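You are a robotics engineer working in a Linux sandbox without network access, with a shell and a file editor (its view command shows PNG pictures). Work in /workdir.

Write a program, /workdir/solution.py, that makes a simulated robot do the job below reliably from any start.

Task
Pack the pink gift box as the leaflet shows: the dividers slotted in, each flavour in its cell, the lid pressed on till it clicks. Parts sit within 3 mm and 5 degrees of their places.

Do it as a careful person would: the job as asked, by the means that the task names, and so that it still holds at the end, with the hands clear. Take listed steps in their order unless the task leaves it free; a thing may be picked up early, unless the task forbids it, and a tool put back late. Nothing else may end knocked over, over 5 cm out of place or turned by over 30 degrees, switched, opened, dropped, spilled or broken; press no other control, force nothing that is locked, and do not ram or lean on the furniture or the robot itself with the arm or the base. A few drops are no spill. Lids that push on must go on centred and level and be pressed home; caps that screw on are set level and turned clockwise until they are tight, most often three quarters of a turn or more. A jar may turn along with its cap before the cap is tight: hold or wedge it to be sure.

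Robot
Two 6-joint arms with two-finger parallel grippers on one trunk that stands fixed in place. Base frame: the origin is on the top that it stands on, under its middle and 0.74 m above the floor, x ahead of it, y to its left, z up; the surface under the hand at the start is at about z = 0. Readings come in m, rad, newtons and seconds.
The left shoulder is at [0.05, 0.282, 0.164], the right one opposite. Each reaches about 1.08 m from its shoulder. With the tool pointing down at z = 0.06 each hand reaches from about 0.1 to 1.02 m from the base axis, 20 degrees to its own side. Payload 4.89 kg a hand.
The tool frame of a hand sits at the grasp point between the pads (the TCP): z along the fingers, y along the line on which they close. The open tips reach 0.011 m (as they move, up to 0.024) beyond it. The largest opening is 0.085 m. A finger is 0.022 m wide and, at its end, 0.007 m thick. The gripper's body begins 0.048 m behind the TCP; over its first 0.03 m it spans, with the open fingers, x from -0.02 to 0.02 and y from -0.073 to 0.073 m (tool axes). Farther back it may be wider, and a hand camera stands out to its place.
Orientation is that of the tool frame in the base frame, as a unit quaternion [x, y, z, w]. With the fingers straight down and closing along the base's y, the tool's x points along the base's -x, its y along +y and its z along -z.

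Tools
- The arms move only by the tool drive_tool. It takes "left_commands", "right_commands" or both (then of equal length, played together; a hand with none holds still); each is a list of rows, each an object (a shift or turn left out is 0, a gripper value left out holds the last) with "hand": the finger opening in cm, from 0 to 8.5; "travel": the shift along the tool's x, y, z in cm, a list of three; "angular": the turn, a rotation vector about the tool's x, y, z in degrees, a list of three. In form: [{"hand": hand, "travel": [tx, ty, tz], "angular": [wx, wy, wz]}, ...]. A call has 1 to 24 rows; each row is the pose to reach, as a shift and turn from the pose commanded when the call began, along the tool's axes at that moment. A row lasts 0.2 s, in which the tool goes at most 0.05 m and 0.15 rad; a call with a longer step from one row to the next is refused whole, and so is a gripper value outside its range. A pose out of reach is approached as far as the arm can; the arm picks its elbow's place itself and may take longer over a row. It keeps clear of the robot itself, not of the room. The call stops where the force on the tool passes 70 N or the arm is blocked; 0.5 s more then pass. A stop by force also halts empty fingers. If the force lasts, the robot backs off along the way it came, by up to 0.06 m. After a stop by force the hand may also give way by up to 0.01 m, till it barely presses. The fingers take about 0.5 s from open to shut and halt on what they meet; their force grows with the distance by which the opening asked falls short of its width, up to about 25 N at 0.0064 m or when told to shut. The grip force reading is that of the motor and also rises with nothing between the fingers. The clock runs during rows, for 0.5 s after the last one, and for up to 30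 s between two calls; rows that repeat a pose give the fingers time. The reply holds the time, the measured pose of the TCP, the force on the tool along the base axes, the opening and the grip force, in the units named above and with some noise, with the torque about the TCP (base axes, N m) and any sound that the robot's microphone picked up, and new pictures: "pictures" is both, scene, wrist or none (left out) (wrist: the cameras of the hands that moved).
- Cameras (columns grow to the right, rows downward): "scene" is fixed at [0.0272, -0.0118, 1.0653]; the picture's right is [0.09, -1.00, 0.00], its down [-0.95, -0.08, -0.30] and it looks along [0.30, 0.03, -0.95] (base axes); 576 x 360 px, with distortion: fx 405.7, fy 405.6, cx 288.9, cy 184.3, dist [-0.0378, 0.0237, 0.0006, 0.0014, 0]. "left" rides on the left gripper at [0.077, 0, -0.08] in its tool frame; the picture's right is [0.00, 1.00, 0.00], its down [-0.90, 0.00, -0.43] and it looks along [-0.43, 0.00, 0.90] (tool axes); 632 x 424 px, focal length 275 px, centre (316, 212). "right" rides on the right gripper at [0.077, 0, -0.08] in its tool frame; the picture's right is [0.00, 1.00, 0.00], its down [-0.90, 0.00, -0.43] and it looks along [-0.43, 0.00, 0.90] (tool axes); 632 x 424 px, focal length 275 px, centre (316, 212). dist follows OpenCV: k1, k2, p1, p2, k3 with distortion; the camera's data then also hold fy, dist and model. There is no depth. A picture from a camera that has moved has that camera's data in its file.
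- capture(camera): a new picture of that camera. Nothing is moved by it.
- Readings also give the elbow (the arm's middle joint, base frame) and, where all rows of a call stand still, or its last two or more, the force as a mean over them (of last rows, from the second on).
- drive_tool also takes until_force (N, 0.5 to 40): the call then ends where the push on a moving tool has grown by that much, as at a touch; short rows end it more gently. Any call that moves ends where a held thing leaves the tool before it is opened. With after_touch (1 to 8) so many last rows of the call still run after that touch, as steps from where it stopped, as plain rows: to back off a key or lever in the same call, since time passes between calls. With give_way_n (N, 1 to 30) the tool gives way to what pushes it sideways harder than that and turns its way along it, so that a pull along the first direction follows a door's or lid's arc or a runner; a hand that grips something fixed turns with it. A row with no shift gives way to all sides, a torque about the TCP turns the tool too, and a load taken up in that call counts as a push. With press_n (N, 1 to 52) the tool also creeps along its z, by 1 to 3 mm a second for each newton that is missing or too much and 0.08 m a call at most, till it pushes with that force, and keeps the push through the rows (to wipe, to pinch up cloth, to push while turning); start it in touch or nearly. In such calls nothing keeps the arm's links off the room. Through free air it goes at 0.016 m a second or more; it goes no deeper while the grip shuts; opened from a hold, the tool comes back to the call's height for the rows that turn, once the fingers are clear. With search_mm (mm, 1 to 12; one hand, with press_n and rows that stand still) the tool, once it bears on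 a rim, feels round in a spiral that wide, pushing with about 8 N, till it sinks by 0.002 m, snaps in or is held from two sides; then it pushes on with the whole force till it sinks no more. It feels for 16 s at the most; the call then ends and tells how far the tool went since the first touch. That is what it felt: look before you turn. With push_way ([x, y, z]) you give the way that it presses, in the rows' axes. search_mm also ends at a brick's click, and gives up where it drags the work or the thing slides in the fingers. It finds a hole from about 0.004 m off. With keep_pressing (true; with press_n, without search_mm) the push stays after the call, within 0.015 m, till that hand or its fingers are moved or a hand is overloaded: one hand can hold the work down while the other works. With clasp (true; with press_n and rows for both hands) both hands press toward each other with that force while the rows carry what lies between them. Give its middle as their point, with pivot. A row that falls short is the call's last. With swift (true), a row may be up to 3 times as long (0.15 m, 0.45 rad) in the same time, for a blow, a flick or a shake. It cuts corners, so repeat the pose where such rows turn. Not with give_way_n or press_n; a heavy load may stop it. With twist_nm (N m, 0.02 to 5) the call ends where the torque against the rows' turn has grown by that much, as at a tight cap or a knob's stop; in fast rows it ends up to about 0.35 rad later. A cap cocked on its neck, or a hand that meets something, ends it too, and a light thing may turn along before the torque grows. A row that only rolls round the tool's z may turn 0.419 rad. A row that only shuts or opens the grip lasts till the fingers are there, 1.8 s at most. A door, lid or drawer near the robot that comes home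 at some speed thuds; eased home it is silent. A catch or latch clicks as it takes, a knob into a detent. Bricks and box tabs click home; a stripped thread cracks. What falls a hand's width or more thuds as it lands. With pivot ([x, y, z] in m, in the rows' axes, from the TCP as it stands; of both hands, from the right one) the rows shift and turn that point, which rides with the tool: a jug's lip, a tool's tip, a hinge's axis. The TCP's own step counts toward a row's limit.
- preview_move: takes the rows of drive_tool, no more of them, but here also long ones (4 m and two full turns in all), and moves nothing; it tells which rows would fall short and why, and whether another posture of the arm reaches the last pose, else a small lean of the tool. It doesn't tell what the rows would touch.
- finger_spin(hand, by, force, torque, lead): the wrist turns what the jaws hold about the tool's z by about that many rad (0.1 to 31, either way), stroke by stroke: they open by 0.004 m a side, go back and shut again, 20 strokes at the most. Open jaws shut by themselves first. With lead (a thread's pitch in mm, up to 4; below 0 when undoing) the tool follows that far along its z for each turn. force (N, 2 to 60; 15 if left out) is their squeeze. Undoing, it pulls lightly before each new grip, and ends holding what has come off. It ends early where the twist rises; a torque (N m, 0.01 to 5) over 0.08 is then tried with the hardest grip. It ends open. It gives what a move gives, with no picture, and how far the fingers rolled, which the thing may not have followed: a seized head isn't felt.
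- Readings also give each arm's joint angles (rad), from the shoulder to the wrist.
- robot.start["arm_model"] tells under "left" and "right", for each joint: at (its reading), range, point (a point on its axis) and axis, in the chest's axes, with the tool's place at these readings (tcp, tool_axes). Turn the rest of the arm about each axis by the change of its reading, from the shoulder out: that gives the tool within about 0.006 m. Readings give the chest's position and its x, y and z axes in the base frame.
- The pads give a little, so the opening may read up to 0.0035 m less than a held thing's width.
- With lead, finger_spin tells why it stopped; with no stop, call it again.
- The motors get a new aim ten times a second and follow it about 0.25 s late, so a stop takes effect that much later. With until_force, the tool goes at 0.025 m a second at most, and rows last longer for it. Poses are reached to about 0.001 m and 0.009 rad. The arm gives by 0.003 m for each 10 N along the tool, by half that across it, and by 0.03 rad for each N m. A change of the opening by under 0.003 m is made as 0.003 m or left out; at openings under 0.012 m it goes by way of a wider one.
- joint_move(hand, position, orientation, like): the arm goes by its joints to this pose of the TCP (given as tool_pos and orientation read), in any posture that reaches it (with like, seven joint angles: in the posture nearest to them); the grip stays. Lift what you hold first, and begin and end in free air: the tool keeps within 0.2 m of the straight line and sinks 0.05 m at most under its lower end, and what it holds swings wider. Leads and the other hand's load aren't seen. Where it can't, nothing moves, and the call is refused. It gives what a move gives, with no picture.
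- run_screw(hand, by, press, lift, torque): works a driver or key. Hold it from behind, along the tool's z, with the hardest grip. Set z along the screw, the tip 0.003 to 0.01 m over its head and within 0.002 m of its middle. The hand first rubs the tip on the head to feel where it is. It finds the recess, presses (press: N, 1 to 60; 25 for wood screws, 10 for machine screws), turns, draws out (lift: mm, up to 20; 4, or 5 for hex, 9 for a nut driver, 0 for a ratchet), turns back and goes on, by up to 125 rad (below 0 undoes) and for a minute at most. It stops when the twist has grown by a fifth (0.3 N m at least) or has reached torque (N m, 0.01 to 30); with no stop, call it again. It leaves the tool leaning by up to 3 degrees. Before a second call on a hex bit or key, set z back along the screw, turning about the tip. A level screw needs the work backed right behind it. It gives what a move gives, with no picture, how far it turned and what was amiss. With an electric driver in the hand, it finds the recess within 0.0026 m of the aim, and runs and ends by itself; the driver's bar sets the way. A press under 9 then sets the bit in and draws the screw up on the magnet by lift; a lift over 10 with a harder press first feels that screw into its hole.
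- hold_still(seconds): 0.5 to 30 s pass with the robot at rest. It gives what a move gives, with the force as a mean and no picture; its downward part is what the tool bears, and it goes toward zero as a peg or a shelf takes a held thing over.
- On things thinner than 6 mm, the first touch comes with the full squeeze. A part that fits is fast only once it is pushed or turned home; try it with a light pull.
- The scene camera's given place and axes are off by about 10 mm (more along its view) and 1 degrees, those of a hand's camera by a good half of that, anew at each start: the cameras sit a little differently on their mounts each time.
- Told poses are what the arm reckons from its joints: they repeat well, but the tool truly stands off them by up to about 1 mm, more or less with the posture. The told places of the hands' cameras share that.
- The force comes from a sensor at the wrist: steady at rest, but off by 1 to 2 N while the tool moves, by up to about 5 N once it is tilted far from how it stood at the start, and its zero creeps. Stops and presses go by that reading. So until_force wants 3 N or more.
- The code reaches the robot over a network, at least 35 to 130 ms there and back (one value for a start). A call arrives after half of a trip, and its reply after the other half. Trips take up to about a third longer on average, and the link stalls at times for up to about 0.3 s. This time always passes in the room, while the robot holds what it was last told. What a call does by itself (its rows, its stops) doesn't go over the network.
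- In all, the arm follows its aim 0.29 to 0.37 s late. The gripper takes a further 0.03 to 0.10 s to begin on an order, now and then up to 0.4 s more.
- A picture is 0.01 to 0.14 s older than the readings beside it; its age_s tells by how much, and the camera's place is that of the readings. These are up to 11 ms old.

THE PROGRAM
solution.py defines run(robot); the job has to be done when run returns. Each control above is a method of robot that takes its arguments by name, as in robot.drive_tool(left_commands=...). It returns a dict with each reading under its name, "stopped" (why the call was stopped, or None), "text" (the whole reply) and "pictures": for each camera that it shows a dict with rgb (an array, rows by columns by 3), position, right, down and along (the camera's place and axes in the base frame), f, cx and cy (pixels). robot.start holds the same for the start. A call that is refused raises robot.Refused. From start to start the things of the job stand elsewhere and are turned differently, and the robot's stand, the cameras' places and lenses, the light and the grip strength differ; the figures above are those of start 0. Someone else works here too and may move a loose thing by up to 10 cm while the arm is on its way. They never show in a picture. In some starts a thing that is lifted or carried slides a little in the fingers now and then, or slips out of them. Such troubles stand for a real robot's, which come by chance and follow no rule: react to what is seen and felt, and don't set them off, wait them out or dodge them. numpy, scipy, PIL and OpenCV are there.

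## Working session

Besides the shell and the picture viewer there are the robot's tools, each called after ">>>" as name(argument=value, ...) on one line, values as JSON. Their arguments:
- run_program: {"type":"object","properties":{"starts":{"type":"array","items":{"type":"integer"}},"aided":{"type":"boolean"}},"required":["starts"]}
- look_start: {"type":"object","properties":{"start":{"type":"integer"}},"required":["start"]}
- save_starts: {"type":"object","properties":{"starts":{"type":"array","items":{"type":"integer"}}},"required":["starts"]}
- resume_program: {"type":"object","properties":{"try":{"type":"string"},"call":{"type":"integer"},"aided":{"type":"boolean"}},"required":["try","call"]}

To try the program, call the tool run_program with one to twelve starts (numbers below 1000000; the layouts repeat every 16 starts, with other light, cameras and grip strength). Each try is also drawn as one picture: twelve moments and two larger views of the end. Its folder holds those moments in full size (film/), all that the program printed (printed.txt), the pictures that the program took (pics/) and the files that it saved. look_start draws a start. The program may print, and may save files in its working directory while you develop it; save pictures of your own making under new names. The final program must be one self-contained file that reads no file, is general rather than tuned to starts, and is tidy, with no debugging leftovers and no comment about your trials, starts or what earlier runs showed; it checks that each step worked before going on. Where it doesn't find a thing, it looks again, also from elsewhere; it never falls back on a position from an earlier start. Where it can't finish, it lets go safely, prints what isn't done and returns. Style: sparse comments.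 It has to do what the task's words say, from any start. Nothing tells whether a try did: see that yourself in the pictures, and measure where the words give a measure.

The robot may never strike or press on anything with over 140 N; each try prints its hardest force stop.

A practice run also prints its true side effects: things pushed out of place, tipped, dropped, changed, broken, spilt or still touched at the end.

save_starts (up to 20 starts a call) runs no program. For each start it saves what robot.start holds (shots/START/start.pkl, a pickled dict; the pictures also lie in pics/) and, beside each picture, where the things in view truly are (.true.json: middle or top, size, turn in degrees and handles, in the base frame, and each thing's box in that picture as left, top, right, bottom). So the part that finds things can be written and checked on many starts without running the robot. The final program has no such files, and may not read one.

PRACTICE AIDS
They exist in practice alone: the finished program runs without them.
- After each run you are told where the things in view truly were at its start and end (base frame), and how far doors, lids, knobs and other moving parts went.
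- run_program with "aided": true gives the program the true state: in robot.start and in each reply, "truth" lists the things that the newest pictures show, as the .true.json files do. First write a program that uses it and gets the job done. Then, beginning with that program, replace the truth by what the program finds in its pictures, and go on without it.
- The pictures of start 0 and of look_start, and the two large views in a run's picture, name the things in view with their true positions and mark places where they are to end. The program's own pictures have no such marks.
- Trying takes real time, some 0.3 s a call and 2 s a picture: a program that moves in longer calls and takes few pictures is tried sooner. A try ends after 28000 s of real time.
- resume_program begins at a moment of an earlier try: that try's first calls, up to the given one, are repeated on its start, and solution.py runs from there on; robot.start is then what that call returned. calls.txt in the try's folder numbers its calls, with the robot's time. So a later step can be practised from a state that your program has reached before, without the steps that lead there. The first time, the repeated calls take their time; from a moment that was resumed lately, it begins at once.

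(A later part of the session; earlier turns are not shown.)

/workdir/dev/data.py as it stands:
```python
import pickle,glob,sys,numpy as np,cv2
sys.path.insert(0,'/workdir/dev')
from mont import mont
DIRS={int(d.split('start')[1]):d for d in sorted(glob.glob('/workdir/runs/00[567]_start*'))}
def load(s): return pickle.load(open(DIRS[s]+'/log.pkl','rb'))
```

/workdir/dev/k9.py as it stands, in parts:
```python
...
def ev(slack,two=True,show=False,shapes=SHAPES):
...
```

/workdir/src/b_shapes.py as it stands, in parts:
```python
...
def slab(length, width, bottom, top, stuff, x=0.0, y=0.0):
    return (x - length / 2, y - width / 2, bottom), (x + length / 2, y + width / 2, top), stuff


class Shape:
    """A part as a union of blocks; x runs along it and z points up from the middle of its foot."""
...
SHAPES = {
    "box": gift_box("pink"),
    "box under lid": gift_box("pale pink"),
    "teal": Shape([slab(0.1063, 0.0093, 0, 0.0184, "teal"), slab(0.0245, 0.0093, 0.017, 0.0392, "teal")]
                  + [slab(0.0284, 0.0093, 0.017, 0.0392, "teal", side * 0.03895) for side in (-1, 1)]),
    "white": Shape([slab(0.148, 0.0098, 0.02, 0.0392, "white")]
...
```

```bash
cd /workdir && sed -n 360,700p src/e_job.py; cat dev/wrap.py
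```

```text
        for arm, heading, frame, grip, opening in itertools.islice(plans, 24):
            self.work_with(arm, heading)
            arm.set_grip(opening)
            if self.try_go(arm, backed(frame @ grip.tool)) and arm.reaches([frame @ grip.tool, shift(z=0.05) @ backed(frame @ grip.tool, 0.025)]):
                print("plan", kind, arm.side, heading, round(grip.cost, 3), round(opening, 4), frame[:3, 3] * 1000)  #DBG
                return frame, grip
            self.barred.append((arm, heading, frame @ grip.tool))
        print("no plan", kind, frame[:3, 3])  #DBG
        return None, None

    def search(self):
        if self.searches == 6:
            raise Trouble("it was not found within reach")
        self.work_with(self.other(self.arm) if self.searches % 2 else self.arm)
        self.arm.set_grip(0.085)
        self.note(self.survey(self.arm))
        self.searches += 1

    def fetch(self, kind, place):
        for _ in range(14):
            while not self.loose[kind]:
                self.search()
            sure, known = self.loose[kind].pop(0)
            frame, grip = self.approach(kind, known, place)
            if grip is None:
                continue
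            pictures, along, askew = [self.arm.look()], (0, 0.007, -0.007, 0.014, -0.014), is_askew(frame)
            seen, fitted = match_loose(kind, frame, pictures, along, askew=askew)
            if seen > 0.3:
                pictures += self.side_view(self.arm)
                seen, fitted = match_loose(kind, fitted, pictures, along[:3], askew=askew)
            print("close", round(seen, 2), (inverse(frame) @ fitted)[:3, 3] * 1000, np.degrees(rotvec(inverse(frame) @ fitted)), fitted[:3, 3] * 1000)  #DBG
            if seen < 0.4:
                if sure > 0.5:
                    self.look_over(frame[:3, 3])
                continue
            self.loose[kind].insert(0, (1.0, fitted))
            if np.all(np.less(gap(frame, fitted), (0.007, 0.15))):
                self.take(self.arm, kind, fitted, grip)
                self.loose[kind].pop(0)
                return self.rise(self.arm)
        raise Trouble("it could not be picked up")

    def take(self, arm, kind, frame, grip):
        tool, opening = frame @ grip.tool, arm.grip
        arm.move([backed(tool, 0.06), backed(tool, 0.035)], rest=2)
        free, arm.aim = arm.force, blend(arm.aim, arm.tool, 0.6)
        if arm.follow([tool], pace=0.05, rest=2, until_force=5) and norm(arm.force - free) < 3:
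            arm.set_grip(squeeze(kind, grip.width))
            print("gripped", arm.opening, arm.reply[arm.side + "_finger_force"], arm.force)  #DBG
            if abs(arm.opening - grip.width) < 0.003 and arm.reply[arm.side + "_finger_force"] > 4:
                self.arm = arm
                return self.hold(kind, centred(kind, inverse(arm.tool) @ frame))
            arm.set_grip(opening)
        print("missed", arm.force - free, (inverse(tool) @ arm.tool)[:3, 3] * 1000)  #DBG
        self.missed.append((tool[:3, 3], opening))
        arm.move([backed(arm.aim, 0.04)], pace=0.25)
        raise Trouble("the fingers did not get it")

    def hold(self, kind, frame):
        self.held = kind, frame
        self.arm.load = load_spheres(kind, frame)

    def see_held(self, picture):
        """Measures how far the part has slid or turned between the fingers."""
        kind, hold = self.held
        slack = (0.0015, 0.001, 0.004, 0, 0.015, 0.01) if is_from_top(hold) else (0.002, 0.004, 0.001, 0.01, 0.01, 0.03)
        for pivots, least in (((0,), 0.6), (np.array([0, 1, -1, 2, -2, 3, -3, 4, -4]) * 0.16, 0.45)):
            starts = [picture.tool @ shift(x, 0, z) @ turn(Y, pivot) @ hold
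                      for pivot, x, z in itertools.product(pivots, (0, 0.007, -0.007), (0, 0.007))]
            sure, frame = best_match(SHAPES[kind].outlined(), starts, [picture], slack)
            change = inverse(picture.tool @ hold) @ frame  #DBG
            print("held", round(sure, 2), change[:3, 3] * 1000, np.degrees(rotvec(change)))  #DBG
            if sure > least:
                return self.hold(kind, inverse(picture.tool) @ frame)
        raise Trouble("it does not sit in the fingers as it should")

    def meetings(self, place):
        """Ways for the other hand to take the held part from above, as (giver's tool, part's frame, grip), the best first."""
        giver, taker = self.arm, self.other(self.arm)
        kind, hold = self.held
        grips = [(same, grip) for same in symmetries(kind) for grip in top_grips(kind)]
        costs = [grip.cost + 0.05 * (not self.ways_in(taker, FAR_PARK, kind, inverse(grip.tool), place)) for _, grip in grips]
        found = []
        for x, y, yaw, quarter in itertools.product((0.28, 0.34, 0.4), (-0.14, 0, 0.14), (-0.6, 0, 0.6), range(4)):
            tool = upright((x, y, 0.17), yaw) @ turn(X, np.pi - giver.sign * 0.8) @ turn(Z, quarter * np.pi / 2)
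            frames = [tool @ hold @ same for same, _ in grips]
            tools = np.array([frame @ grip.tool for frame, (_, grip) in zip(frames, grips)])
            around = MAST + self.leaflet + [CLUTTER]
            room = np.minimum(taker.clearance(tools, around, 0.04), taker.clearance(tools @ shift(z=-HOVER), around, 0.04))
            room = np.where(tools[:, 2, 2] < -0.5, np.minimum(room, giver.clearance([tool, backed(tool)], around).min()), -1)
            if room.max() > 0.01:
                between = taker.clearance(tools, giver.as_obstacles(tool), 0.04)
                over_box = 0.02 * (norm(tool[:2, 3] - self.box[:2, 3]) < 0.13)
                found += [(costs[i] + over_box - min(room[i], 0.03) - min(between[i], 0.01), tool, frames[i], grips[i][1])
                          for i in np.flatnonzero((room > 0.01) & (between > 0.001))]
        return [item[1:] for item in sorted(found, key=lambda item: item[0])]

    def hand_over(self, place):
        """Passes a part that was picked up by its edges to the other hand."""
        giver, taker = self.arm, self.other(self.arm)
        self.see_held(giver.look())
        kind = self.held[0]
        for tool, frame, grip in self.meetings(place)[:10]:
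            taker.set_grip(grip.width + 0.02)
            if self.try_go(giver, tool) and self.try_go(taker, backed(frame @ grip.tool)) and taker.reaches([frame @ grip.tool]):
                break
            self.work_with(giver)
        else:
            raise Trouble("the hands found no place to meet")
        frame = giver.tool @ inverse(tool) @ frame
        fingers = [apply(giver.tool, solid) for solid in gripper_corners(giver.opening)]
        starts = [shift(*giver.tool[:3, 2] * slid) @ frame for slid in (0, 0.006)]
        pictures = [taker.look()] + self.side_view(taker)
        sure, seen = best_match(SHAPES[kind], starts, pictures, (0.003, 0.004, 0.003, 0.03, 0.02, 0.03), lambda _: fingers)
        print("handover", tool[:3, 3], grip.cost, round(sure, 2), (inverse(frame) @ seen)[:3, 3] * 1000, np.degrees(rotvec(inverse(frame) @ seen)))  #DBG
        if sure < 0.25:
            raise Trouble("the other hand does not see it where it should be")
        self.take(taker, kind, seen, grip)
        giver.load = NO_LOAD
        giver.set_grip(min(giver.opening + 0.016, 0.085))
        giver.move([backed(giver.aim)], pace=0.3)
        taker.move([backed(taker.aim, 0.03)], pace=0.5)
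        self.work_with(taker)

    # ---- setting down

    def free_spots(self, kind):
        """Places on the bare table with room for the part, the roomiest first."""
        obstacles, spots = self.things() + self.leaflet + MAST, []
        length, width = BULK[kind][:2]
        outline = np.array(list(itertools.product(np.linspace(-length, length, 7) / 2, np.linspace(-width, width, 5) / 2, [0.01])))
        for x, y, yaw in itertools.product(np.arange(0.16, 0.5, 0.02), np.arange(-0.4, 0.41, 0.02), np.arange(4) * np.pi / 4):
            points = apply(upright((x, y, 0), yaw), outline)
            if self.bare_room(points) > 0.005:
                least = min(self.bare_room(points), *(distance(points, obstacle).min() for obstacle in obstacles))
                spots.append((min(least, 0.04) - 0.04 * norm((x, y) - WORK_MIDDLE), upright((x, y, 0), yaw)))
        return [spot for _, spot in sorted(spots, key=lambda item: -item[0])]

    def set_down(self):
        """Puts the held part on a free spot of the table."""
        arm, (kind, hold) = self.arm, self.held
        _, thick, height = BULK[kind]
        rest = np.eye(4) if is_from_top(hold) else shift(0, height / 2, thick / 2) @ turn(X, np.pi / 2)
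        parked, taken = self.other(arm).as_obstacles()[:8], []
        for spot, flip in itertools.product(self.free_spots(kind)[:200], (0, np.pi)):
            frame = spot @ turn(Z, flip) @ rest
            tool = frame @ inverse(hold)
            if any(gap(spot, other)[0] < 0.06 for other in taken) or self.room_at(arm, shift(z=0.003) @ tool, arm.opening + 0.015, parked) < 0.01:
                continue
            if self.try_go(arm, shift(z=CARRY) @ tool):
                if arm.follow([shift(z=0.03) @ tool], pace=0.1, until_force=4):
                    arm.follow([shift(z=-0.004) @ tool], pace=0.025, until_force=3)
                if arm.tool[2, 3] - tool[2, 3] < 0.007 + 0.004 * len(taken):
                    self.loose[kind].insert(0, (1.0, frame))
                    return self.release()
                self.rise(arm)
                taken.append(spot)
        raise Trouble("there was no room to put it down")

    def release(self):
        arm, kind = self.arm, self.held[0]
        self.held, arm.load = None, NO_LOAD
        arm.set_grip(min(let_go(kind, arm.opening), 0.085))
        arm.move([backed(arm.aim, 0.025)], pace=0.25)
        arm.move([shift(z=HOVER - 0.025) @ arm.aim], rest=1)

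    def free_hands(self):
        """After a mishap: puts down what is held, or looks where it fell."""
        fell_at = None
        if self.held and not len(self.arm.load):
            fell_at, self.held = (self.arm.tool @ self.held[1])[:3, 3], None
        for arm in self.arms:
            self.rise(arm)
        self.work_with(self.arm, FAR_PARK if self.other(self.arm).is_parked(FAR_PARK) else NEAR_PARK)
        if self.held:
            self.set_down()
        if fell_at is not None:
            self.look_over(fell_at)

    # ---- setting in

    def hover(self, place):
        """Carries the held part high over its place; returns the place, turned the way that suits the arm."""
        arm, hold = self.arm, self.held[1]

        def effort(way):
            rolls = arm.posture(np.array([arm.aim, self.over(way[1], CARRY)]))[1]
            return 0.001 * abs(rolls[1] - rolls[0]) - way[0]

        for heading in (NEAR_PARK, FAR_PARK)[self.other(arm).is_parked(FAR_PARK):]:
            for _, turned in sorted(self.ways_in(arm, heading, *self.held, place), key=effort):
                self.work_with(arm, heading)
                seated = self.box @ turned @ inverse(hold)
                if self.try_go(arm, self.over(turned, CARRY)) and arm.reaches([shift(z=-0.004) @ seated]):
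                    return turned
                self.barred.append((arm, heading, seated))
        raise Trouble("it cannot be set in with this grip")

    def over(self, place, height):
        return self.box @ shift(z=height - place[2, 3]) @ place @ inverse(self.held[1])

    def bring(self, place):
        """Brings the held part to just over its place, as two looks confirm; returns the part's seat."""
        arm, is_lid, least = self.arm, self.held[0] == "lid", 0.75
        for _ in range(5):
            turned = self.hover(place)
            for height in (CARRY, 0.078 if is_lid else RIM + 0.014):
                aimed = self.over(turned, height)
                if height < CARRY and not arm.follow([self.over(turned, 0.085), aimed], pace=0.1, rest=2, until_force=4):
                    raise Trouble("something is in the way")
                picture = arm.look()
                self.see_held(picture)
                if not self.see_box([picture], is_lid, least):
                    self.rise(arm)
                    self.seek_box()
                    least = 0.5
                    break
                if norm((aimed - self.over(turned, height))[:2, 3]) > 0.004 or gap(aimed, self.over(turned, height))[1] > 0.06:
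                    self.rise(arm)
                    break
            else:
                return self.box @ turned
        raise Trouble("the box or the part keeps moving")

    def feel_in(self, seat):
        """Lowers the part onto its seat, feeling for the slot where it catches; False if it stays up."""
        arm, (kind, hold) = self.arm, self.held
        free, taps, lowest = arm.force[2], 6 if kind in FLAVOURS else 28, np.inf
        goal, feelers = seat, []
        height = min((arm.tool @ hold)[2, 3], RIM + 0.014) - seat[2, 3]
        while height > -0.006:
            height -= 0.006
            arm.aim = blend(arm.aim, arm.tool, 0.6)
            arrived = arm.follow([shift(z=height) @ goal @ inverse(hold)], pace=0.025, rest=2, until_force=3)
            left = (arm.tool @ hold)[2, 3] - seat[2, 3]
            off = inverse(seat) @ arm.tool @ hold  #DBG
            if arrived and arm.force[2] - free < 2:
                continue
            print("   in %.1f" % (1000 * height), off[:3, 3] * 1000, np.degrees(rotvec(off)), arm.force, arrived)  #DBG
            if left < 0.008:
                break
            if left < lowest - 0.002:
                lowest, feelers = left, [goal @ upright((x, y, 0), yaw) for x, y, yaw in FEELERS]
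            if not taps or not feelers:
                return False
            goal, height, taps = feelers.pop(0), max(left, lowest) + 0.001, taps - 1
            arm.move([shift(z=height - left) @ arm.aim, shift(z=height) @ goal @ inverse(hold)], pace=0.025, rest=1)
        return True

    def press_home(self):
        """Presses the lid down in small steps till it clicks, and a little more."""
        arm, free, enough = self.arm, self.arm.force[2], 58
        arm.heard = ""
        for _ in range(30):
            arm.follow([shift(z=-0.0015) @ arm.aim], rest=2)
            print("   lid", arm.tool[:3, 3] * 1000, arm.force, arm.heard)  #DBG
            clicked, push = "snap" in arm.heard or "click" in arm.heard, arm.force[2] - free
            if clicked:
                enough = min(enough, push + 6)
            if push > enough:
                break
        arm.move([shift(z=0.0005) @ arm.tool], pace=0.1, rest=2)
        return clicked

    def set_in(self, place):
        for _ in range(3):
            if self.feel_in(self.bring(place)) and (self.held[0] != "lid" or self.press_home()):
                return self.release()
            self.rise(self.arm)
        raise Trouble("it does not go in")

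    def is_seated(self, kind, place, pictures, within):
        """Whether the pictures show the part in its place; one that sits amiss is listed as loose."""
        shape, seat = SHAPES[kind].above(0.047 if kind in FLAVOURS else 0.036), self.box @ place
        starts = [seat @ shift(z=high) for high in (0, 0.008, 0.016, 0.028, 0.04)]
        sure, frame = best_match(shape, starts, pictures, (0.003, 0.003, 0.004, 0.01, 0.05, 0.05))
        error, angle = norm(middle_of(kind, frame) - middle_of(kind, seat)), gap(seat, frame)[1]
        print("seated", kind, round(sure, 2), (middle_of(kind, inverse(seat) @ frame) - SHAPES[kind].middle) * 1000, np.degrees(rotvec(inverse(seat) @ frame)))  #DBG
        if sure > 0.4 and (error > within or angle > 0.08):
            self.loose[kind].insert(0, (1.0, frame))
            return False
        return sure > 0.4

    def pack(self, step):
        self.kind, place = kind, place = STEPS[step]
        self.searches = 0
        for attempt in range(8):
            try:
                if attempt:
                    self.free_hands()
                self.fetch(kind, place)
                if not is_from_top(self.held[1]):
                    self.hand_over(place)
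                self.set_in(place)
                pictures, listed = [self.arm.look()] + self.side_view(self.arm), len(self.loose[kind])
                self.see_box(pictures, kind == "lid", 0.45)
                if self.is_seated(kind, place, pictures, 0.006 if kind == "lid" else 0.0035):
                    self.packed[step] = kind, place
                    return
                if len(self.loose[kind]) == listed:
                    self.look_over(self.box[:3, 3])
                raise Trouble("it does not sit in its place")
            except Trouble as trouble:
                print(f"{kind}: {trouble}")
        raise Trouble(f"the {kind} part could not be packed")

    def pack_all(self):
        for step in range(len(STEPS)):
            print("==", STEPS[step][0])  #DBG
            self.pack(step)

    def stand_back(self):
        """Puts down what is still held and parks both arms."""
        try:
            if self.held:
                self.free_hands()
        except Trouble:
            if self.held and len(self.arm.load):
                self.arm.follow([shift(z=-self.arm.aim[2, 3]) @ self.arm.aim], pace=0.05, until_force=4)
                self.release()
        for arm in self.arms:
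            self.rise(arm)
        self.work_with(self.arm)
        self.go(self.arm, self.arm.parked(NEAR_PARK))


def run(robot):
    job = Job(robot)
    try:
        job.take_stock()
        job.pack_all()
    except Trouble as trouble:
        left = [kind for step, (kind, _) in enumerate(STEPS) if step not in job.packed]
        print(f"Stopped, as {trouble}. Not packed: {', '.join(left)}.")
    try:
        job.stand_back()
    except Trouble as trouble:
        print(f"The arms are not parked: {trouble}.")


import pickle, sys, traceback, time
np.set_printoptions(precision=2, suppress=True, linewidth=200, legacy='1.25')
LOG = []
_run = run
class Spy:
    def __init__(s, r): s.r = r; s.start = r.start; s.Refused = r.Refused; s.n = 0
    def __getattr__(s, k):
        f = getattr(s.r, k)
        def g(**kw):
            rep = f(**kw); s.n += 1; s.last = rep
            odd = [(a, b) for a, b in rep.items() if not a.startswith(('left', 'right', 'chest', 'pictures', 'truth', 'text', 'stopped', 'taken', 'head')) and a != 't']
            if odd and k != 'preview_move': print('  ODD', s.n, k, str(odd)[:400])
            return rep
        return g
_look = Arm.look
def look(self):
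    p = _look(self); rep = self.robot.last; j = JOB[0]
    LOG.append(dict(side=self.side, pic=rep['pictures'][self.side], opening=self.opening, truth=rep.get('truth'), lens=self.lens.copy(), mount=self.mount.copy(),
                    box=j.box, held=j.held, packed=dict(j.packed), loose={k: list(v) for k, v in j.loose.items()}, leaflet=j.leaflet, aims=[a.aim for a in j.arms], call=self.robot.n, name=sys._getframe(1).f_code.co_name))
    print('[%d/%d]' % (len(LOG) - 1, self.robot.n), end=' ')
    return p
Arm.look = look
JOB = []
_init = Job.__init__
def init(self, robot): JOB.append(self); _init(self, robot)
Job.__init__ = init
def run(robot):
    out = sys.stdout; sys.stdout = open('out.txt', 'w', buffering=1); t0 = time.time()
    try: _run(Spy(robot))
    except BaseException: traceback.print_exc(file=sys.stdout)
    print('END cpu %.0f real %.0f' % (time.process_time(), time.time() - t0))
    for l in LOG: l['final'] = {a.side: a.lens for a in JOB[0].arms}
    pickle.dump(LOG, open('log.pkl', 'wb'))
    sys.stdout = out
    print(''.join(open('out.txt').readlines()[-3:])[-400:])
```

```bash
cd /workdir && cat dev/v.py dev/k9.py dev/ed.py dev/res.py dev/o.sh; ls runs | tail -20; ls dev
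```

```text
import sys,types,time; sys.path.insert(0,'/workdir/dev')
from data import *
import os
for f in ['a_head','b_shapes','c_see','c_find','d_arm','e_job']:
    if os.path.exists(f'/workdir/src/{f}.py'): exec(compile(open(f'/workdir/src/{f}.py').read(),f,'exec'))
np.set_printoptions(precision=2,suppress=True,linewidth=160)
def tframe(t): return upright([*t['centre'][:2],t['foot_top_z'][0]],np.radians(t['yaw']))
def pics(s,cal=None,log=None):
    L,T=log or load(s); arms={}
    for k in('left','right'):
        Ms=[inverse(l['tool'])@told_camera(l['pic']) for l in L if l['side']==k]
        M=pose(np.mean([m[:3,3] for m in Ms],0),Rotation.from_matrix([m[:3,:3] for m in Ms]).mean().as_matrix())
        arms[k]=types.SimpleNamespace(mount=M,lens=np.eye(4),calibrated=False,side=k)
    if cal:
        for k in arms: arms[k].lens=cal[s,k][0]; arms[k].calibrated=True
    P=[]
    for l in L:
        p=Picture(arms[l['side']],l['pic'],l['opening']); p.name=l['name']; p.raw=l['pic']['rgb']; P.append(p)
    return arms,P,T
def draw(p,items,k=2,mask=True):
    im=cv2.resize(p.raw,None,fx=k,fy=k,interpolation=cv2.INTER_CUBIC)
    m=p.open_view()
    if mask:
        for c in cv2.findContours(cv2.resize(m,None,fx=k,fy=k).astype(np.uint8),cv2.RETR_LIST,cv2.CHAIN_APPROX_NONE)[0]: cv2.polylines(im,[c],True,(0,160,255),1)
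    for sh,F in items:
        for px in p.edges(sh,F,m)[1]: cv2.circle(im,tuple((((px+0.5)*k-0.5)*16).round().astype(int)),16,(0,0,255),-1,cv2.LINE_AA,4)
    return im
def kind(t):
    n=t['name']
    for k,w in (('box','pink gift'),('teal','teal'),('white','white div'),('lid','clear gift'),*((f,f) for f in FLAVOURS)):
        if w in n: return k
def run_pics(d):
    L=pickle.load(open(f'/workdir/runs/{d}/log.pkl','rb')); P=[]
    for l in L:
        a=types.SimpleNamespace(mount=l['mount'],lens=l['final'][l['side']],calibrated=True,side=l['side'])
        p=Picture(a,l['pic'],l['opening']); p.raw=l['pic']['rgb']; p.log=l; p.name=l['name']; P.append(p)
    return P
def show_fit(p,k=3,crop=None):
    """draws the last fit's found edge points for a one-picture fit"""
    im=cv2.resize(p.raw,None,fx=k,fy=k,interpolation=cv2.INTER_CUBIC)
    found,r,clear=fit.last[:3]; pts,px,nm,_=found[0]
    P=lambda q:tuple((((q+0.5)*k-0.5)*16).round().astype(int))
    for q,n,e,c in zip(px,nm,r,clear):
        cv2.circle(im,P(q+e*n),20,(0,0,255),-1,cv2.LINE_AA,4)
        if c>0.15: cv2.circle(im,P(q),16,(0,255,0) if c>0.4 else (255,255,0),-1,cv2.LINE_AA,4)
    return im[crop[2]*k:crop[3]*k,crop[0]*k:crop[1]*k] if crop else im
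from v import *
rows=collections.defaultdict(list); D=[]
for d in sorted(glob.glob('/workdir/runs/01[3-9]_start*')+glob.glob('/workdir/runs/02*_start*')):
    try: P=run_pics(d.split('/')[-1])
    except Exception: continue
    first=None
    for i,p in enumerate(P):
        h=p.log['held']
        if p.name!='bring' or not h: first=None; continue
        if first is None: first=p; continue
        if first==0: continue
        a=first; first=0
        k,hold=a.log['held']; hold=centred(k,hold)
        T=[t for t in p.log['truth'] if kind(t)==k]; B=[t for t in p.log['truth'] if kind(t)=='box']
        if not T or not B: continue
        c=p.tool@hold; tc=np.array(min(T,key=lambda t:norm(t['centre']-middle_of(k,c)))['centre'])
        D.append((d[-11:],k,hold,a,p,tc,np.array(B[0]['centre'])))
def ev(slack,two=True,show=False,shapes=SHAPES):
    rows=collections.defaultdict(list)
    for d,k,hold,a,p,tc,bc in D:
        if k in FLAVOURS: continue
        j=Job.__new__(Job); j.packed=p.log['packed']; j.held=(k,hold)
        box=j.match_box(p.log['box'],[p],k=='lid')[1]
        h=hold
        if slack is not None:
            for q in (a,p)[1-two:]: h=inverse(q.tool)@match(shapes[k].outlined(),q.tool@h,[q],slack)[1]
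        f=p.tool@h; m=apply(f,[0,0,0.0315 if k=='lid' else 0.02])
        eb=(box[:3,3]-bc)*[1,1,0]; e=(m-tc)@f[:3,:3]*1000; eb=eb@f[:3,:3]*1000
        rows[k].append([*(e-eb),np.degrees(rotvec(inverse(hold)@h)[1]),eb[0]])
        if show: print(d,k,np.array(rows[k][-1]))
    for k,r in rows.items(): print('  ',k,len(r),'rel xyz,pitch,boxx',np.mean(r,0),'+-',np.std(r,0))
if __name__=='__main__':
    for sl,two in ((None,0),((0.0015,0.001,0.004,0,0.015,0.01),1),((0.0015,0.001,0.004,0,0.003,0.01),1)):
        print(sl,two); ev(sl,two)
def edit(path, *pairs):
    path='/workdir/src/'+path; s=open(path).read()
    for a,b in pairs:
        assert s.count(a)==1,(s.count(a),a)
        s=s.replace(a,b)
    open(path,'w').write(s)
def span(path,a,b,new):
    path='/workdir/src/'+path; s=open(path).read(); i=s.index(a); j=s.index(b,i) if b else len(s)
    open(path,'w').write(s[:i]+new+s[j:])
"""res.py RUN...: one compact line per event of interest"""
import sys,re,glob
for d in sorted(sum((glob.glob('/workdir/runs/'+a+'*') for a in sys.argv[1:]),[])):
    try: L=open(d+'/out.txt').read().split('\n')
    except Exception: print(d,'no out'); continue
    out=[];taps=prev=0
    def flush():
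        global taps,prev
        if taps>1: out.append(f'taps{taps-1}')
        if prev: out.append(f'P{prev}')
        taps=prev=0
    for l in L:
        l=re.sub(r'(\[\d+/\d+\] *)+',lambda m:m.group(0).split()[-1]+' ',l); at=(re.findall(r'\[(\d+/\d+)\]',l) or [''])[0]; l=re.sub(r'\[\d+/\d+\] *','',l).strip()
        if at: last=at
        if l.startswith('=='): flush(); out.append('|'+l[3:7])
        elif l.startswith('in '): taps+=1
        elif l.startswith('PREVIEW'): prev+=1
        elif l.startswith('plan'): w=l.split(); out.append(w[2][0].upper()+('f' if w[3]=='2.65' else '')+('e' if float(w[4])>=0.1 else ''))
        elif l.startswith(('seated',)):
            q=float(l.split()[2]); flush()
            if q<0.6: out.append(f'seat{q}')
        elif l.startswith('held'):
            if float(l.split()[1])<0.65: out.append('held'+l.split()[1])
        elif l.startswith('box'):
            if float(l.split()[1])<0.8: out.append('box'+l.split()[1])
        elif l.startswith('close'):
            if float(l.split()[1])<0.65: out.append('close'+l.split()[1])
        elif l.startswith('lid ') :
            if 'snap' in l and 'snap' not in out[-1]: out.append('snap@'+re.findall(r'\[(.*?)\]',l)[1].split()[-1])
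        elif l.startswith(('noted','gripped','leaflet','calibrated','handover')) or not l or 'heard' in l and 'snap' in l: pass
        elif l.startswith(('File','~','self.','job.','return','try')): pass
        else: out.append(f'<{last} '+re.sub(r' +',' ',l)[:70]+'>')
    flush(); print(d.split('/')[-1],' '.join(out))
#!/bin/bash
# compact view of a run's out.txt: o.sh RUN [from-pattern] [to-pattern]
sed 's/PREVIEW.*$/P/' /workdir/runs/$1/out.txt | grep -v "stops so far\|^  File\|^P$" | sed -n "/${2:-.}/,/${3:-^END}/p" | sed 's/  */ /g; s/\[ /[/g; s/ \]/]/g' | cut -c1-${W:-170}
008_start11
009_start11
010_start11
010_start8
011_start11
012_start10
012_start11
012_start2
013_start1
013_start10
013_start11
013_start2
014_start10
014_start13
014_start3
014_start8
015_start10
015_start13
015_start3
015_start8
ba.py
cal.pkl
cal.py
cal2.py
cal3.py
cal4.py
cal5.py
col.py
collect.py
d1.py
d2.py
d3.py
data.py
dims.py
dims2.py
e1.py
e2.py
ed.py
h1.py
k1.py
k2.py
k3.py
k4.py
k5.py
k6.py
k7.py
k8.py
k9.py
mont.py
o.sh
phys.py
ref.pkl
res.py
t1.py
t2.py
t3.py
t4.py
t5.py
t6.py
t7.py
v.py
wrap.py
x0.py
```

```bash
cd /workdir; python dev/res.py 015
```

```text
015_start10 |teal R taps1 |whit R |whit R <29/138 ODD 145 drive_tool [('heard', 'thud')]> <29/138 STOP stopped in row 4 (right hand): the held thing left the tool; the > <29/138 white: it slipped out of the fingers> R |pand R P2 |pand L |vani L |vani L |choc L |choc L |lid L box0.72 <80/441 sought box 0.49339583723698277 [0.12 0.16]> <83/450 sought box 0.3831513452793059 [0.12 0.16]> <87/462 sought box 0.5787484926902491 [0.12 0.16]> <91/475 sought box 0.45755266854290666 [0.12 0.16]> <91/475 lid: the box was not found> L box0.74 <97/527 sought box 0.5139472089319808 [0.12 0.16]> <100/542 sought box 0.08602999607810508 [0.82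 0.26]> <104/554 sought box 0.6221138214830284 [0.12 0.16]> snap@27.44 box0.76 P6 <108/583 END cpu 40 real 1071>
015_start13 |teal Lf taps7 |whit Lf |whit Lf |pand Lf |pand Lf |vani Lf |vani Lf taps1 |choc Lf |choc Lf |lid Lf snap@31.14 box0.7 <75/444 END cpu 28 real 826>
015_start3 |teal R taps7 |whit R taps4 |whit R taps9 |pand R taps1 |pand Rf |vani Rf |vani Rf |choc Rf |choc Rf |lid Rf snap@22.98 box0.71 <75/465 END cpu 28 real 859>
015_start8 |teal R taps3 |whit R |whit R <29/142 STOP stopped in row 3 (right hand): the held thing left the tool; the > <29/142 white: it slipped out of the fingers> Re taps41 |pand L |pand L |vani L |vani L |choc L |choc L |lid L <81/534 STOP stopped in row 3 (left hand): the held thing left the tool; the c> <81/534 lid: it slipped out of the fingers> L snap@22.1 box0.76 <88/586 END cpu 34 real 1107>
```

```bash
cd /workdir/dev && cat > k10.py <<'EOF'
from k9 import *
def mk(tl,wl):
    S=dict(SHAPES); e=(tl-0.1063)/2
    S['teal']=Shape([slab(tl, 0.0093, 0, 0.0184, "teal"), slab(0.0245, 0.0093, 0.017, 0.0392, "teal")]+[slab(0.0284+e, 0.0093, 0.017, 0.0392, "teal", side*(0.03895+e/2)) for side in (-1,1)])
    e=(wl-0.148)/2
    S['white']=Shape([slab(wl, 0.0098, 0.02, 0.0392, "white")]+[slab(0.068+e, 0.0098, 0, 0.022, "white", side*(0.04+e/2)) for side in (-1, 1)], creased=True)
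    return S
print(len(D)); ev(None,0)
for tl,wl in ((0.1063,0.148),(0.1075,0.1485),(0.108,0.149)):
  for sl in ((0.0015,0.001,0.004,0,0.015,0.01),(0.0015,0.001,0.004,0,0.004,0.01),(0.0006,0.001,0.004,0,0.004,0.01)):
    print(tl,wl,sl); ev(sl,1,shapes=mk(tl,wl))
EOF
time python k10.py
```

```text
63
   teal 7 rel xyz,pitch,boxx [ 0.11  0.03  0.55  0.   -0.21] +- [0.68 0.3  0.54 0.   0.39]
   white 14 rel xyz,pitch,boxx [ 0.08  0.09  0.58  0.   -0.1 ] +- [0.49 0.52 0.71 0.   0.61]
   lid 5 rel xyz,pitch,boxx [-0.4   0.34 -0.19  0.    0.17] +- [0.27 0.93 0.36 0.   0.53]
0.1063 0.148 (0.0015, 0.001, 0.004, 0, 0.015, 0.01)
   teal 7 rel xyz,pitch,boxx [-0.68 -0.12  1.3   0.42 -0.21] +- [0.56 0.41 0.62 0.2  0.39]
   white 14 rel xyz,pitch,boxx [-0.16 -0.15  0.75  0.34 -0.1 ] +- [0.42 0.61 1.03 0.3  0.61]
   lid 5 rel xyz,pitch,boxx [-0.26 -0.13 -0.18  0.01  0.17] +- [0.24 0.64 0.28 0.06 0.53]
0.1063 0.148 (0.0015, 0.001, 0.004, 0, 0.004, 0.01)
   teal 7 rel xyz,pitch,boxx [-0.72 -0.11  1.05  0.03 -0.21] +- [0.58 0.42 0.59 0.02 0.39]
   white 14 rel xyz,pitch,boxx [-0.25 -0.13  1.12  0.02 -0.1 ] +- [0.42 0.62 1.   0.02 0.61]
   lid 5 rel xyz,pitch,boxx [-0.25 -0.13 -0.19  0.    0.17] +- [0.26 0.64 0.29 0.01 0.53]
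0.1063 0.148 (0.0006, 0.001, 0.004, 0, 0.004, 0.01)
   teal 7 rel xyz,pitch,boxx [-0.33 -0.16  0.66  0.01 -0.21] +- [0.85 0.48 1.02 0.02 0.39]
   white 14 rel xyz,pitch,boxx [-0.16 -0.12  0.8   0.01 -0.1 ] +- [0.44 0.6  1.05 0.01 0.61]
   lid 5 rel xyz,pitch,boxx [-0.3  -0.13 -0.13  0.01  0.17] +- [0.23 0.64 0.28 0.03 0.53]
0.1075 0.1485 (0.0015, 0.001, 0.004, 0, 0.015, 0.01)
   teal 7 rel xyz,pitch,boxx [ 0.01 -0.11  0.97  0.59 -0.21] +- [0.55 0.38 0.74 0.17 0.39]
   white 14 rel xyz,pitch,boxx [ 0.07 -0.14  0.85  0.33 -0.1 ] +- [0.4  0.61 0.86 0.29 0.61]
   lid 5 rel xyz,pitch,boxx [-0.26 -0.13 -0.18  0.01  0.17] +- [0.24 0.64 0.28 0.06 0.53]
0.1075 0.1485 (0.0015, 0.001, 0.004, 0, 0.004, 0.01)
   teal 7 rel xyz,pitch,boxx [-0.02 -0.08  0.54  0.03 -0.21] +- [0.62 0.4  0.67 0.01 0.39]
   white 14 rel xyz,pitch,boxx [-0.02 -0.13  1.16  0.03 -0.1 ] +- [0.41 0.62 0.97 0.02 0.61]
   lid 5 rel xyz,pitch,boxx [-0.25 -0.13 -0.19  0.    0.17] +- [0.26 0.64 0.29 0.01 0.53]
0.1075 0.1485 (0.0006, 0.001, 0.004, 0, 0.004, 0.01)
   teal 7 rel xyz,pitch,boxx [ 0.14 -0.12  0.39  0.03 -0.21] +- [0.7  0.42 0.48 0.03 0.39]
   white 14 rel xyz,pitch,boxx [ 0.04 -0.13  0.98  0.02 -0.1 ] +- [0.43 0.61 0.97 0.02 0.61]
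   lid 5 rel xyz,pitch,boxx [-0.3  -0.13 -0.13  0.01  0.17] +- [0.23 0.64 0.28 0.03 0.53]
0.108 0.149 (0.0015, 0.001, 0.004, 0, 0.015, 0.01)
   teal 7 rel xyz,pitch,boxx [ 0.3  -0.1   0.74  0.63 -0.21] +- [0.56 0.37 0.84 0.17 0.39]
   white 14 rel xyz,pitch,boxx [ 0.32 -0.14  0.85  0.34 -0.1 ] +- [0.4  0.61 0.85 0.29 0.61]
   lid 5 rel xyz,pitch,boxx [-0.26 -0.13 -0.18  0.01  0.17] +- [0.24 0.64 0.28 0.06 0.53]
0.108 0.149 (0.0015, 0.001, 0.004, 0, 0.004, 0.01)
   teal 7 rel xyz,pitch,boxx [ 0.29 -0.08  0.28  0.03 -0.21] +- [0.64 0.4  0.79 0.01 0.39]
   white 14 rel xyz,pitch,boxx [ 0.23 -0.14  1.2   0.03 -0.1 ] +- [0.41 0.62 0.97 0.02 0.61]
   lid 5 rel xyz,pitch,boxx [-0.25 -0.13 -0.19  0.    0.17] +- [0.26 0.64 0.29 0.01 0.53]
0.108 0.149 (0.0006, 0.001, 0.004, 0, 0.004, 0.01)
   teal 7 rel xyz,pitch,boxx [ 0.17 -0.16  0.4   0.03 -0.21] +- [0.61 0.45 1.05 0.02 0.39]
   white 14 rel xyz,pitch,boxx [ 0.25 -0.13  1.12  0.03 -0.1 ] +- [0.43 0.61 0.93 0.02 0.61]
   lid 5 rel xyz,pitch,boxx [-0.3  -0.13 -0.13  0.01  0.17] +- [0.23 0.64 0.28 0.03 0.53]
real	0m16.763s
user	0m15.716s
sys	0m1.232s
```

```bash
cd /workdir && W=130 dev/o.sh 015_start8 'handover' '== pandan' | grep -v '^noted' | head -70; W=130 dev/o.sh 015_start3 '== teal' '== pandan' | grep -v '^noted'; W=130 dev/o.sh 015_start13 '== teal' '== white' | grep -v '^noted'
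```

```text
[36/181] [37/184] handover [0.28 -0.14 0.17] 0.0 0.96 [0.68 -1.78 -1.25] [0.1 0.18 -0.18]
gripped 0.0099 43.1 [0.45 1.67 -1.14]
[38/196] held 0.89 [-0.19 -1.41 -3.19] [-0. 0.14 -0.18]
box 1.0 [0.76 -0.9] -0.17
[39/198] held 0.9 [-0.25 0.03 1.1] [-0. 0.14 0.02]
box 0.99 [0.37 -0.12] -0.06
 in 32.0 [0.1 0.31 37.03] [0.03 0.35 0.2] [0.6 0.4 -1.7] False
 in 32.0 [0.02 0.07 37.36] [0.31 -0.32 -0.25] [0.1 0.5 -0.7] False
 in 32.4 [-0.22 -0.75 37.7] [-0.16 -0.13 0.2] [1.2 -0.3 0.2] False
 in 32.7 [0.84 0.59 34.02] [0.14 0.35 -0.14] [0.1 0.7 -0.4] False
 in 23.0 [1.36 0.64 28.5] [-0.16 -0.13 -0.25] [0.7 0. -0.1] False
 in 17.5 [1.11 1.57 20.97] [0.04 0.23 0.21] [0.7 0.1 -2.1] False
 in 10.0 [1.1 2.24 15.77] [-0.03 -0.35 -0.14] [0.5 -0.2 0.2] False
 in 10.8 [1.23 3.31 16.23] [0.4 0.03 0.09] [-0.6 0.1 0.] False
 in 11.2 [1.32 1.12 16.15] [-0.06 -0.01 -0.03] [0.1 0.4 0.4] False
 in 11.2 [2.55 1.81 16.31] [-0.07 0.11 -0.03] [0.2 0. -0.5] False
 in 11.3 [0.13 2.25 16.29] [-0.05 -0.12 -0.03] [1.3 0.5 -1.] False
 in 11.3 [2. 2.56 16.13] [-0.04 -0.23 0.09] [0.5 0.2 -0.7] False
 in 11.1 [2.27 1.62 16.19] [0.06 -0.11 0.2] [0.6 0.4 -0.6] False
 in 11.2 [0. 2.71 16.72] [0.14 0.35 -0.37] [0.1 0.3 -0.5] False
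 in 11.7 [0.4 1.84 16.43] [0.07 -0.23 0.2] [-0.1 0.7 -1.1] False
 in 11.4 [1.24 1.58 16.33] [-0.04 -0.23 0.2] [-0.6 0.9 -0.6] False
 in 11.3 [0.73 2.34 16.92] [-0.3 0.09 -0.14] [0.9 -0.3 0.6] False
 in 11.9 [0.91 2.77 16.84] [0.17 0.01 0.33] [0.9 0.6 -1.4] False
 in 11.8 [1.31 3.34 17.1] [0.16 0.13 -0.25] [0. -0.4 -1.2] False
 in 12.1 [1.51 1.31 16.37] [-0.4 -0.03 0.33] [1.2 0.4 -1.2] False
 in 11.4 [1.98 1.71 15.06] [0.2 -0.33 -0.48] [0.5 0.1 -1.4] False
 in 10.8 [1.76 1.72 16.36] [-0.17 -0.01 0.33] [1. 0.6 -1.6] False
 in 11.4 [2.92 1.93 16.91] [0.05 0.12 -0.37] [0.4 0.1 -0.2] False
 in 11.9 [-0.24 2.25 16.39] [-0.05 -0.12 0.44] [0.1 0.2 -1.1] False
 in 11.4 [-0.24 2.48 15.52] [0.3 -0.21 -0.48] [1. -0.3 -0.4] False
 in 10.8 [0.88 2.79 16.02] [-0.18 0.1 -0.03] [-0.1 -0.8 0.4] False
 in 11.0 [1.11 1.28 15.48] [0.29 -0.09 0.09] [0.4 0.7 -0.8] False
[40/263] held 0.9 [0.18 0.02 -1.07] [-0. 0.13 -0.01]
box 1.0 [1.04 1.46] 0.26
[41/265] held 0.91 [-0.24 -0.01 0.89] [-0. 0.2 -0.01]
box 0.99 [0.22 0.05] 0.02
 in 32.0 [0.07 -0.98 37.39] [-0.51 -0.13 -0.19] [0.5 0. -0.9] False
 in 32.4 [-0.1 1.2 34.59] [0.14 0.38 0.51] [0.1 -0.3 -0.3] False
 in 29.6 [0.26 0.9 35.33] [-0.06 0.02 0.05] [0.7 -0.7 0.4] False
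 in 6.3 [-0.02 0.03 9.76] [0.06 -0.09 0.05] [0.1 1. -1.] False
 in 4.8 [0.31 0.51 10.18] [0.16 0.15 -0.42] [0.1 0.1 -1.2] False
 in 5.2 [-0.03 0.11 10.06] [0.17 -0.08 0.05] [-0.3 0.3 -0.1] False
 in 5.1 [0.68 -0.48 10.2] [-0.3 0.12 0.16] [-0.3 0.5 -1.] False
 in 5.2 [-0.95 0.18 9.46] [0.17 -0.08 0.05] [-0.1 -0.7 -0.9] False
 in 4.8 [1.27 0.76 9.98] [-0.28 -0.11 0.05] [0.2 -0.2 -1.5] False
 in 5.0 [1.38 -1.44 9.78] [-0.28 -0.11 0.05] [-0.7 -0.2 -0.2] False
 in 4.8 [-1.82 1.17 9.75] [0.4 -0.06 -0.42] [0.9 0.4 -0.7] False
 in 4.8 [-0.62 -0.5 10.29] [-0.07 0.13 0.16] [0.7 -0.3 -1.2] False
 in 5.3 [-0.64 -0.25 10.13] [-0.07 0.02 0.62] [-0.1 0.2 -0.1] False
 in 5.1 [0.54 0.07 9.62] [0.05 0.03 -0.65] [0.5 0.8 -1.4] False
 in 4.8 [-0.1 0.78 7.56] [0.06 -0.09 0.51] [0.4 -0.6 -1.9] False
[42/305] [43/308] box 0.99 [-0.02 2.04] 0.75
seated white 1.0 [0.23 -0.66 -0.62] [0.1 -0.26 -0.1]
== pandan
== teal
plan teal right 0.9 0.0 0.0313 [363.79 -72.53 0.09]
[16/62] [17/65] close 0.96 [-0.63 0.49 1.16] [0.39 0.54 -0.02] [364.1 -73.26 1.26]
gripped 0.01 36.0 [0.26 -0.3 1.05]
[18/74] held 0.99 [-0.45 -0.26 0.38] [0. 0.25 -0.07]
box 1.0 [-0.22 -0.29] 0.05
[19/76] held 0.98 [-0.25 -0.07 0.55] [0. 0.32 -0.1]
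box 1.0 [0.08 0.17] -0.07
 in 38.0 [0.17 0.46 41.85] [0.14 -0.13 -0.4] [0.4 -0.8 1.4] False
 in 36.8 [0.08 0.33 42.05] [-0.35 -0.11 0.01] [0.2 -0.7 1.] False
 in 37.1 [-0.08 -0.48 41.95] [0.23 0.27 0.01] [0. -0.5 0.9] False
 in 36.9 [0.89 -0.6 42.55] [0.14 -0.13 0.01] [-0.2 -0.6 0.5] False
 in 37.5 [-0.86 -0.1 40.45] [-0.35 -0.11 0.01] [-0.2 -0.4 0.4] False
 in 36.8 [0.82 0.75 42.75] [0.23 0.27 0.09] [0.2 -0.3 0.3] False
 in 37.7 [1.51 -0.35 42.65] [0.14 -0.13 0.17] [-0.2 -0.3 0.6] False
 in 1.6 [-1.91 0.66 2.95] [0.24 0.44 0.17] [-0.2 -0.5 0.8] False
[20/103] [21/106] box 0.99 [-0.23 -0.54] 0.19
seated teal 0.93 [-0.29 -0.52 1.21] [0.02 0.45 0.05]
== white
plan white right 0.9 0.0 0.0318 [94.74 86.25 0.49]
[22/112] [23/115] close 0.93 [0.76 0.79 -0.01] [0.28 0.74 -0.23] [95.7 85.72 0.48]
gripped 0.01 36.1 [-0.13 -0.46 0.79]
[24/124] held 0.83 [-0.47 -0.05 0.63] [0. 0.15 0.23]
box 1.0 [-0.18 0.23] 0.07
[25/126] held 0.98 [0.05 -0.06 -1.1] [-0. 0.52 -0.08]
box 1.0 [0.03 0.06] -0.11
 in 37.4 [0.19 -0.02 38.74] [-0.23 -0.18 -0.15] [0.3 -0.5 0.6] False
 in 33.7 [0.41 1.3 39.7] [-0.23 -0.07 -0.03] [0.1 -0.8 0.4] False
 in 34.7 [-0.22 -0.33 39.06] [0.24 0.03 -0.03] [0.1 0.1 0.9] False
 in 34.1 [0.79 -0.23 39.7] [-0.23 -0.07 -0.03] [-1. -0.8 1.1] False
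 in -1.3 [-1.29 0.14 1.9] [-0.23 -0.07 -0.03] [0. 0. 0.7] False
[26/147] [27/150] box 1.0 [-1.03 -0.58] -0.04
seated white 1.0 [-0.46 -0.05 0.62] [-0.12 -0.16 -0.13]
== white
plan white right 0.9 0.0 0.0318 [41.05 -178.12 2.24]
[28/155] [29/158] close 0.95 [2.01 0.96 -1.74] [-0.02 -1.49 0.76] [42.9 -179.28 0.43]
gripped 0.01 35.8 [0.05 -0.36 0.73]
[30/167] held 0.98 [0.33 -0.45 -0.08] [-0. 0.56 -0.19]
box 0.99 [-0.11 0.19] 0.01
[31/169] held 1.0 [-0.26 0.23 0.45] [-0. 0.44 0.2]
box 1.0 [0.27 -0.12] -0.05
 in 38.0 [0.16 0.03 38.83] [-0.02 -0.21 -0.3] [-0.3 -0.2 0.9] False
 in 33.8 [0.16 0.69 39.24] [-0.12 0.02 -0.18] [-0.5 -1. 0.3] False
 in 34.2 [0.08 -0.4 39.5] [-0.01 0.13 0.16] [-0.1 0.7 0.9] False
 in 34.5 [1.02 -0.91 39.94] [-0.13 0.02 0.28] [-0.2 -0.2 0.3] False
 in 34.9 [-0.7 0.22 39.15] [0.45 -0. -0.29] [0.5 -0.8 1.] False
 in 34.1 [0.39 0.82 39.1] [-0.12 0.14 -0.07] [-0.3 -0.5 -0.1] False
 in 34.1 [1.85 -1.14 40.27] [-0.14 -0.32 -0.18] [0.3 -0.4 0.5] False
 in 35.3 [-1.31 0.82 37.75] [-0.12 0.25 0.39] [0.2 -0.6 0.1] False
 in 21.8 [-1.69 -1. 22.34] [0.11 0.01 -0.18] [1.85 1.16 1.81] False
 in -0.7 [-0.98 0.18 1.7] [0.11 0.13 -0.07] [0.3 -0.8 1.2] False
[32/199] [33/202] box 1.0 [-1. -0.48] 0.08
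seated white 1.0 [-0.66 -0.38 0.27] [-0.1 0.13 -0.09]
== pandan
== teal
plan teal left 2.65 0.0 0.0313 [158.07 -268.65 5.69]
[16/65] [17/68] close 0.98 [-1.65 -0.62 -0.] [-0.95 1.18 0.1] [159.29 -267.39 5.83]
gripped 0.0099 44.2 [0.05 0.18 0.08]
[18/77] held 0.92 [-0.8 -0.33 1.35] [-0. 0.29 0.07]
box 1.0 [0.95 0.12] 0.04
[19/79] held 0.92 [-0.11 -0. 0.21] [0. 0.3 -0.01]
box 0.99 [0.31 -0.12] -0.07
 in 38.0 [-0.51 -0.46 40.82] [-0.13 -0.35 0.27] [0. 0.2 -0.1] False
 in 35.8 [-0.08 1.59 41.62] [0.43 0.13 -0.3] [-0.3 0.5 -0.4] False
 in 36.6 [0.39 -0.6 42.03] [-0.03 0.11 0.27] [0.5 -0.4 -0.6] False
 in 37.0 [1.2 -0.83 42.83] [-0.03 0.12 -0.3] [-0.1 0.4 0.7] False
 in 37.8 [-1.05 -0.31 43.22] [-0.12 -0.46 0.27] [-1.1 0.9 -0.6] False
 in 38.2 [0.89 1.47 43.13] [-0.04 0.46 -0.3] [0. 1.1 0.] False
 in 38.1 [0.96 -0.56 42.32] [-0.03 0. 0.27] [0. -0.1 0.4] False
 in 1.3 [-0.84 0.77 2.82] [0.21 0.01 -0.18] [-0.1 0.3 0.3] False
[20/106] [21/109] box 1.0 [-0.07 -0.58] -0.06
seated teal 1.0 [-0.24 -0.17 0.9] [-0. -0.21 -0.31]
== white
```

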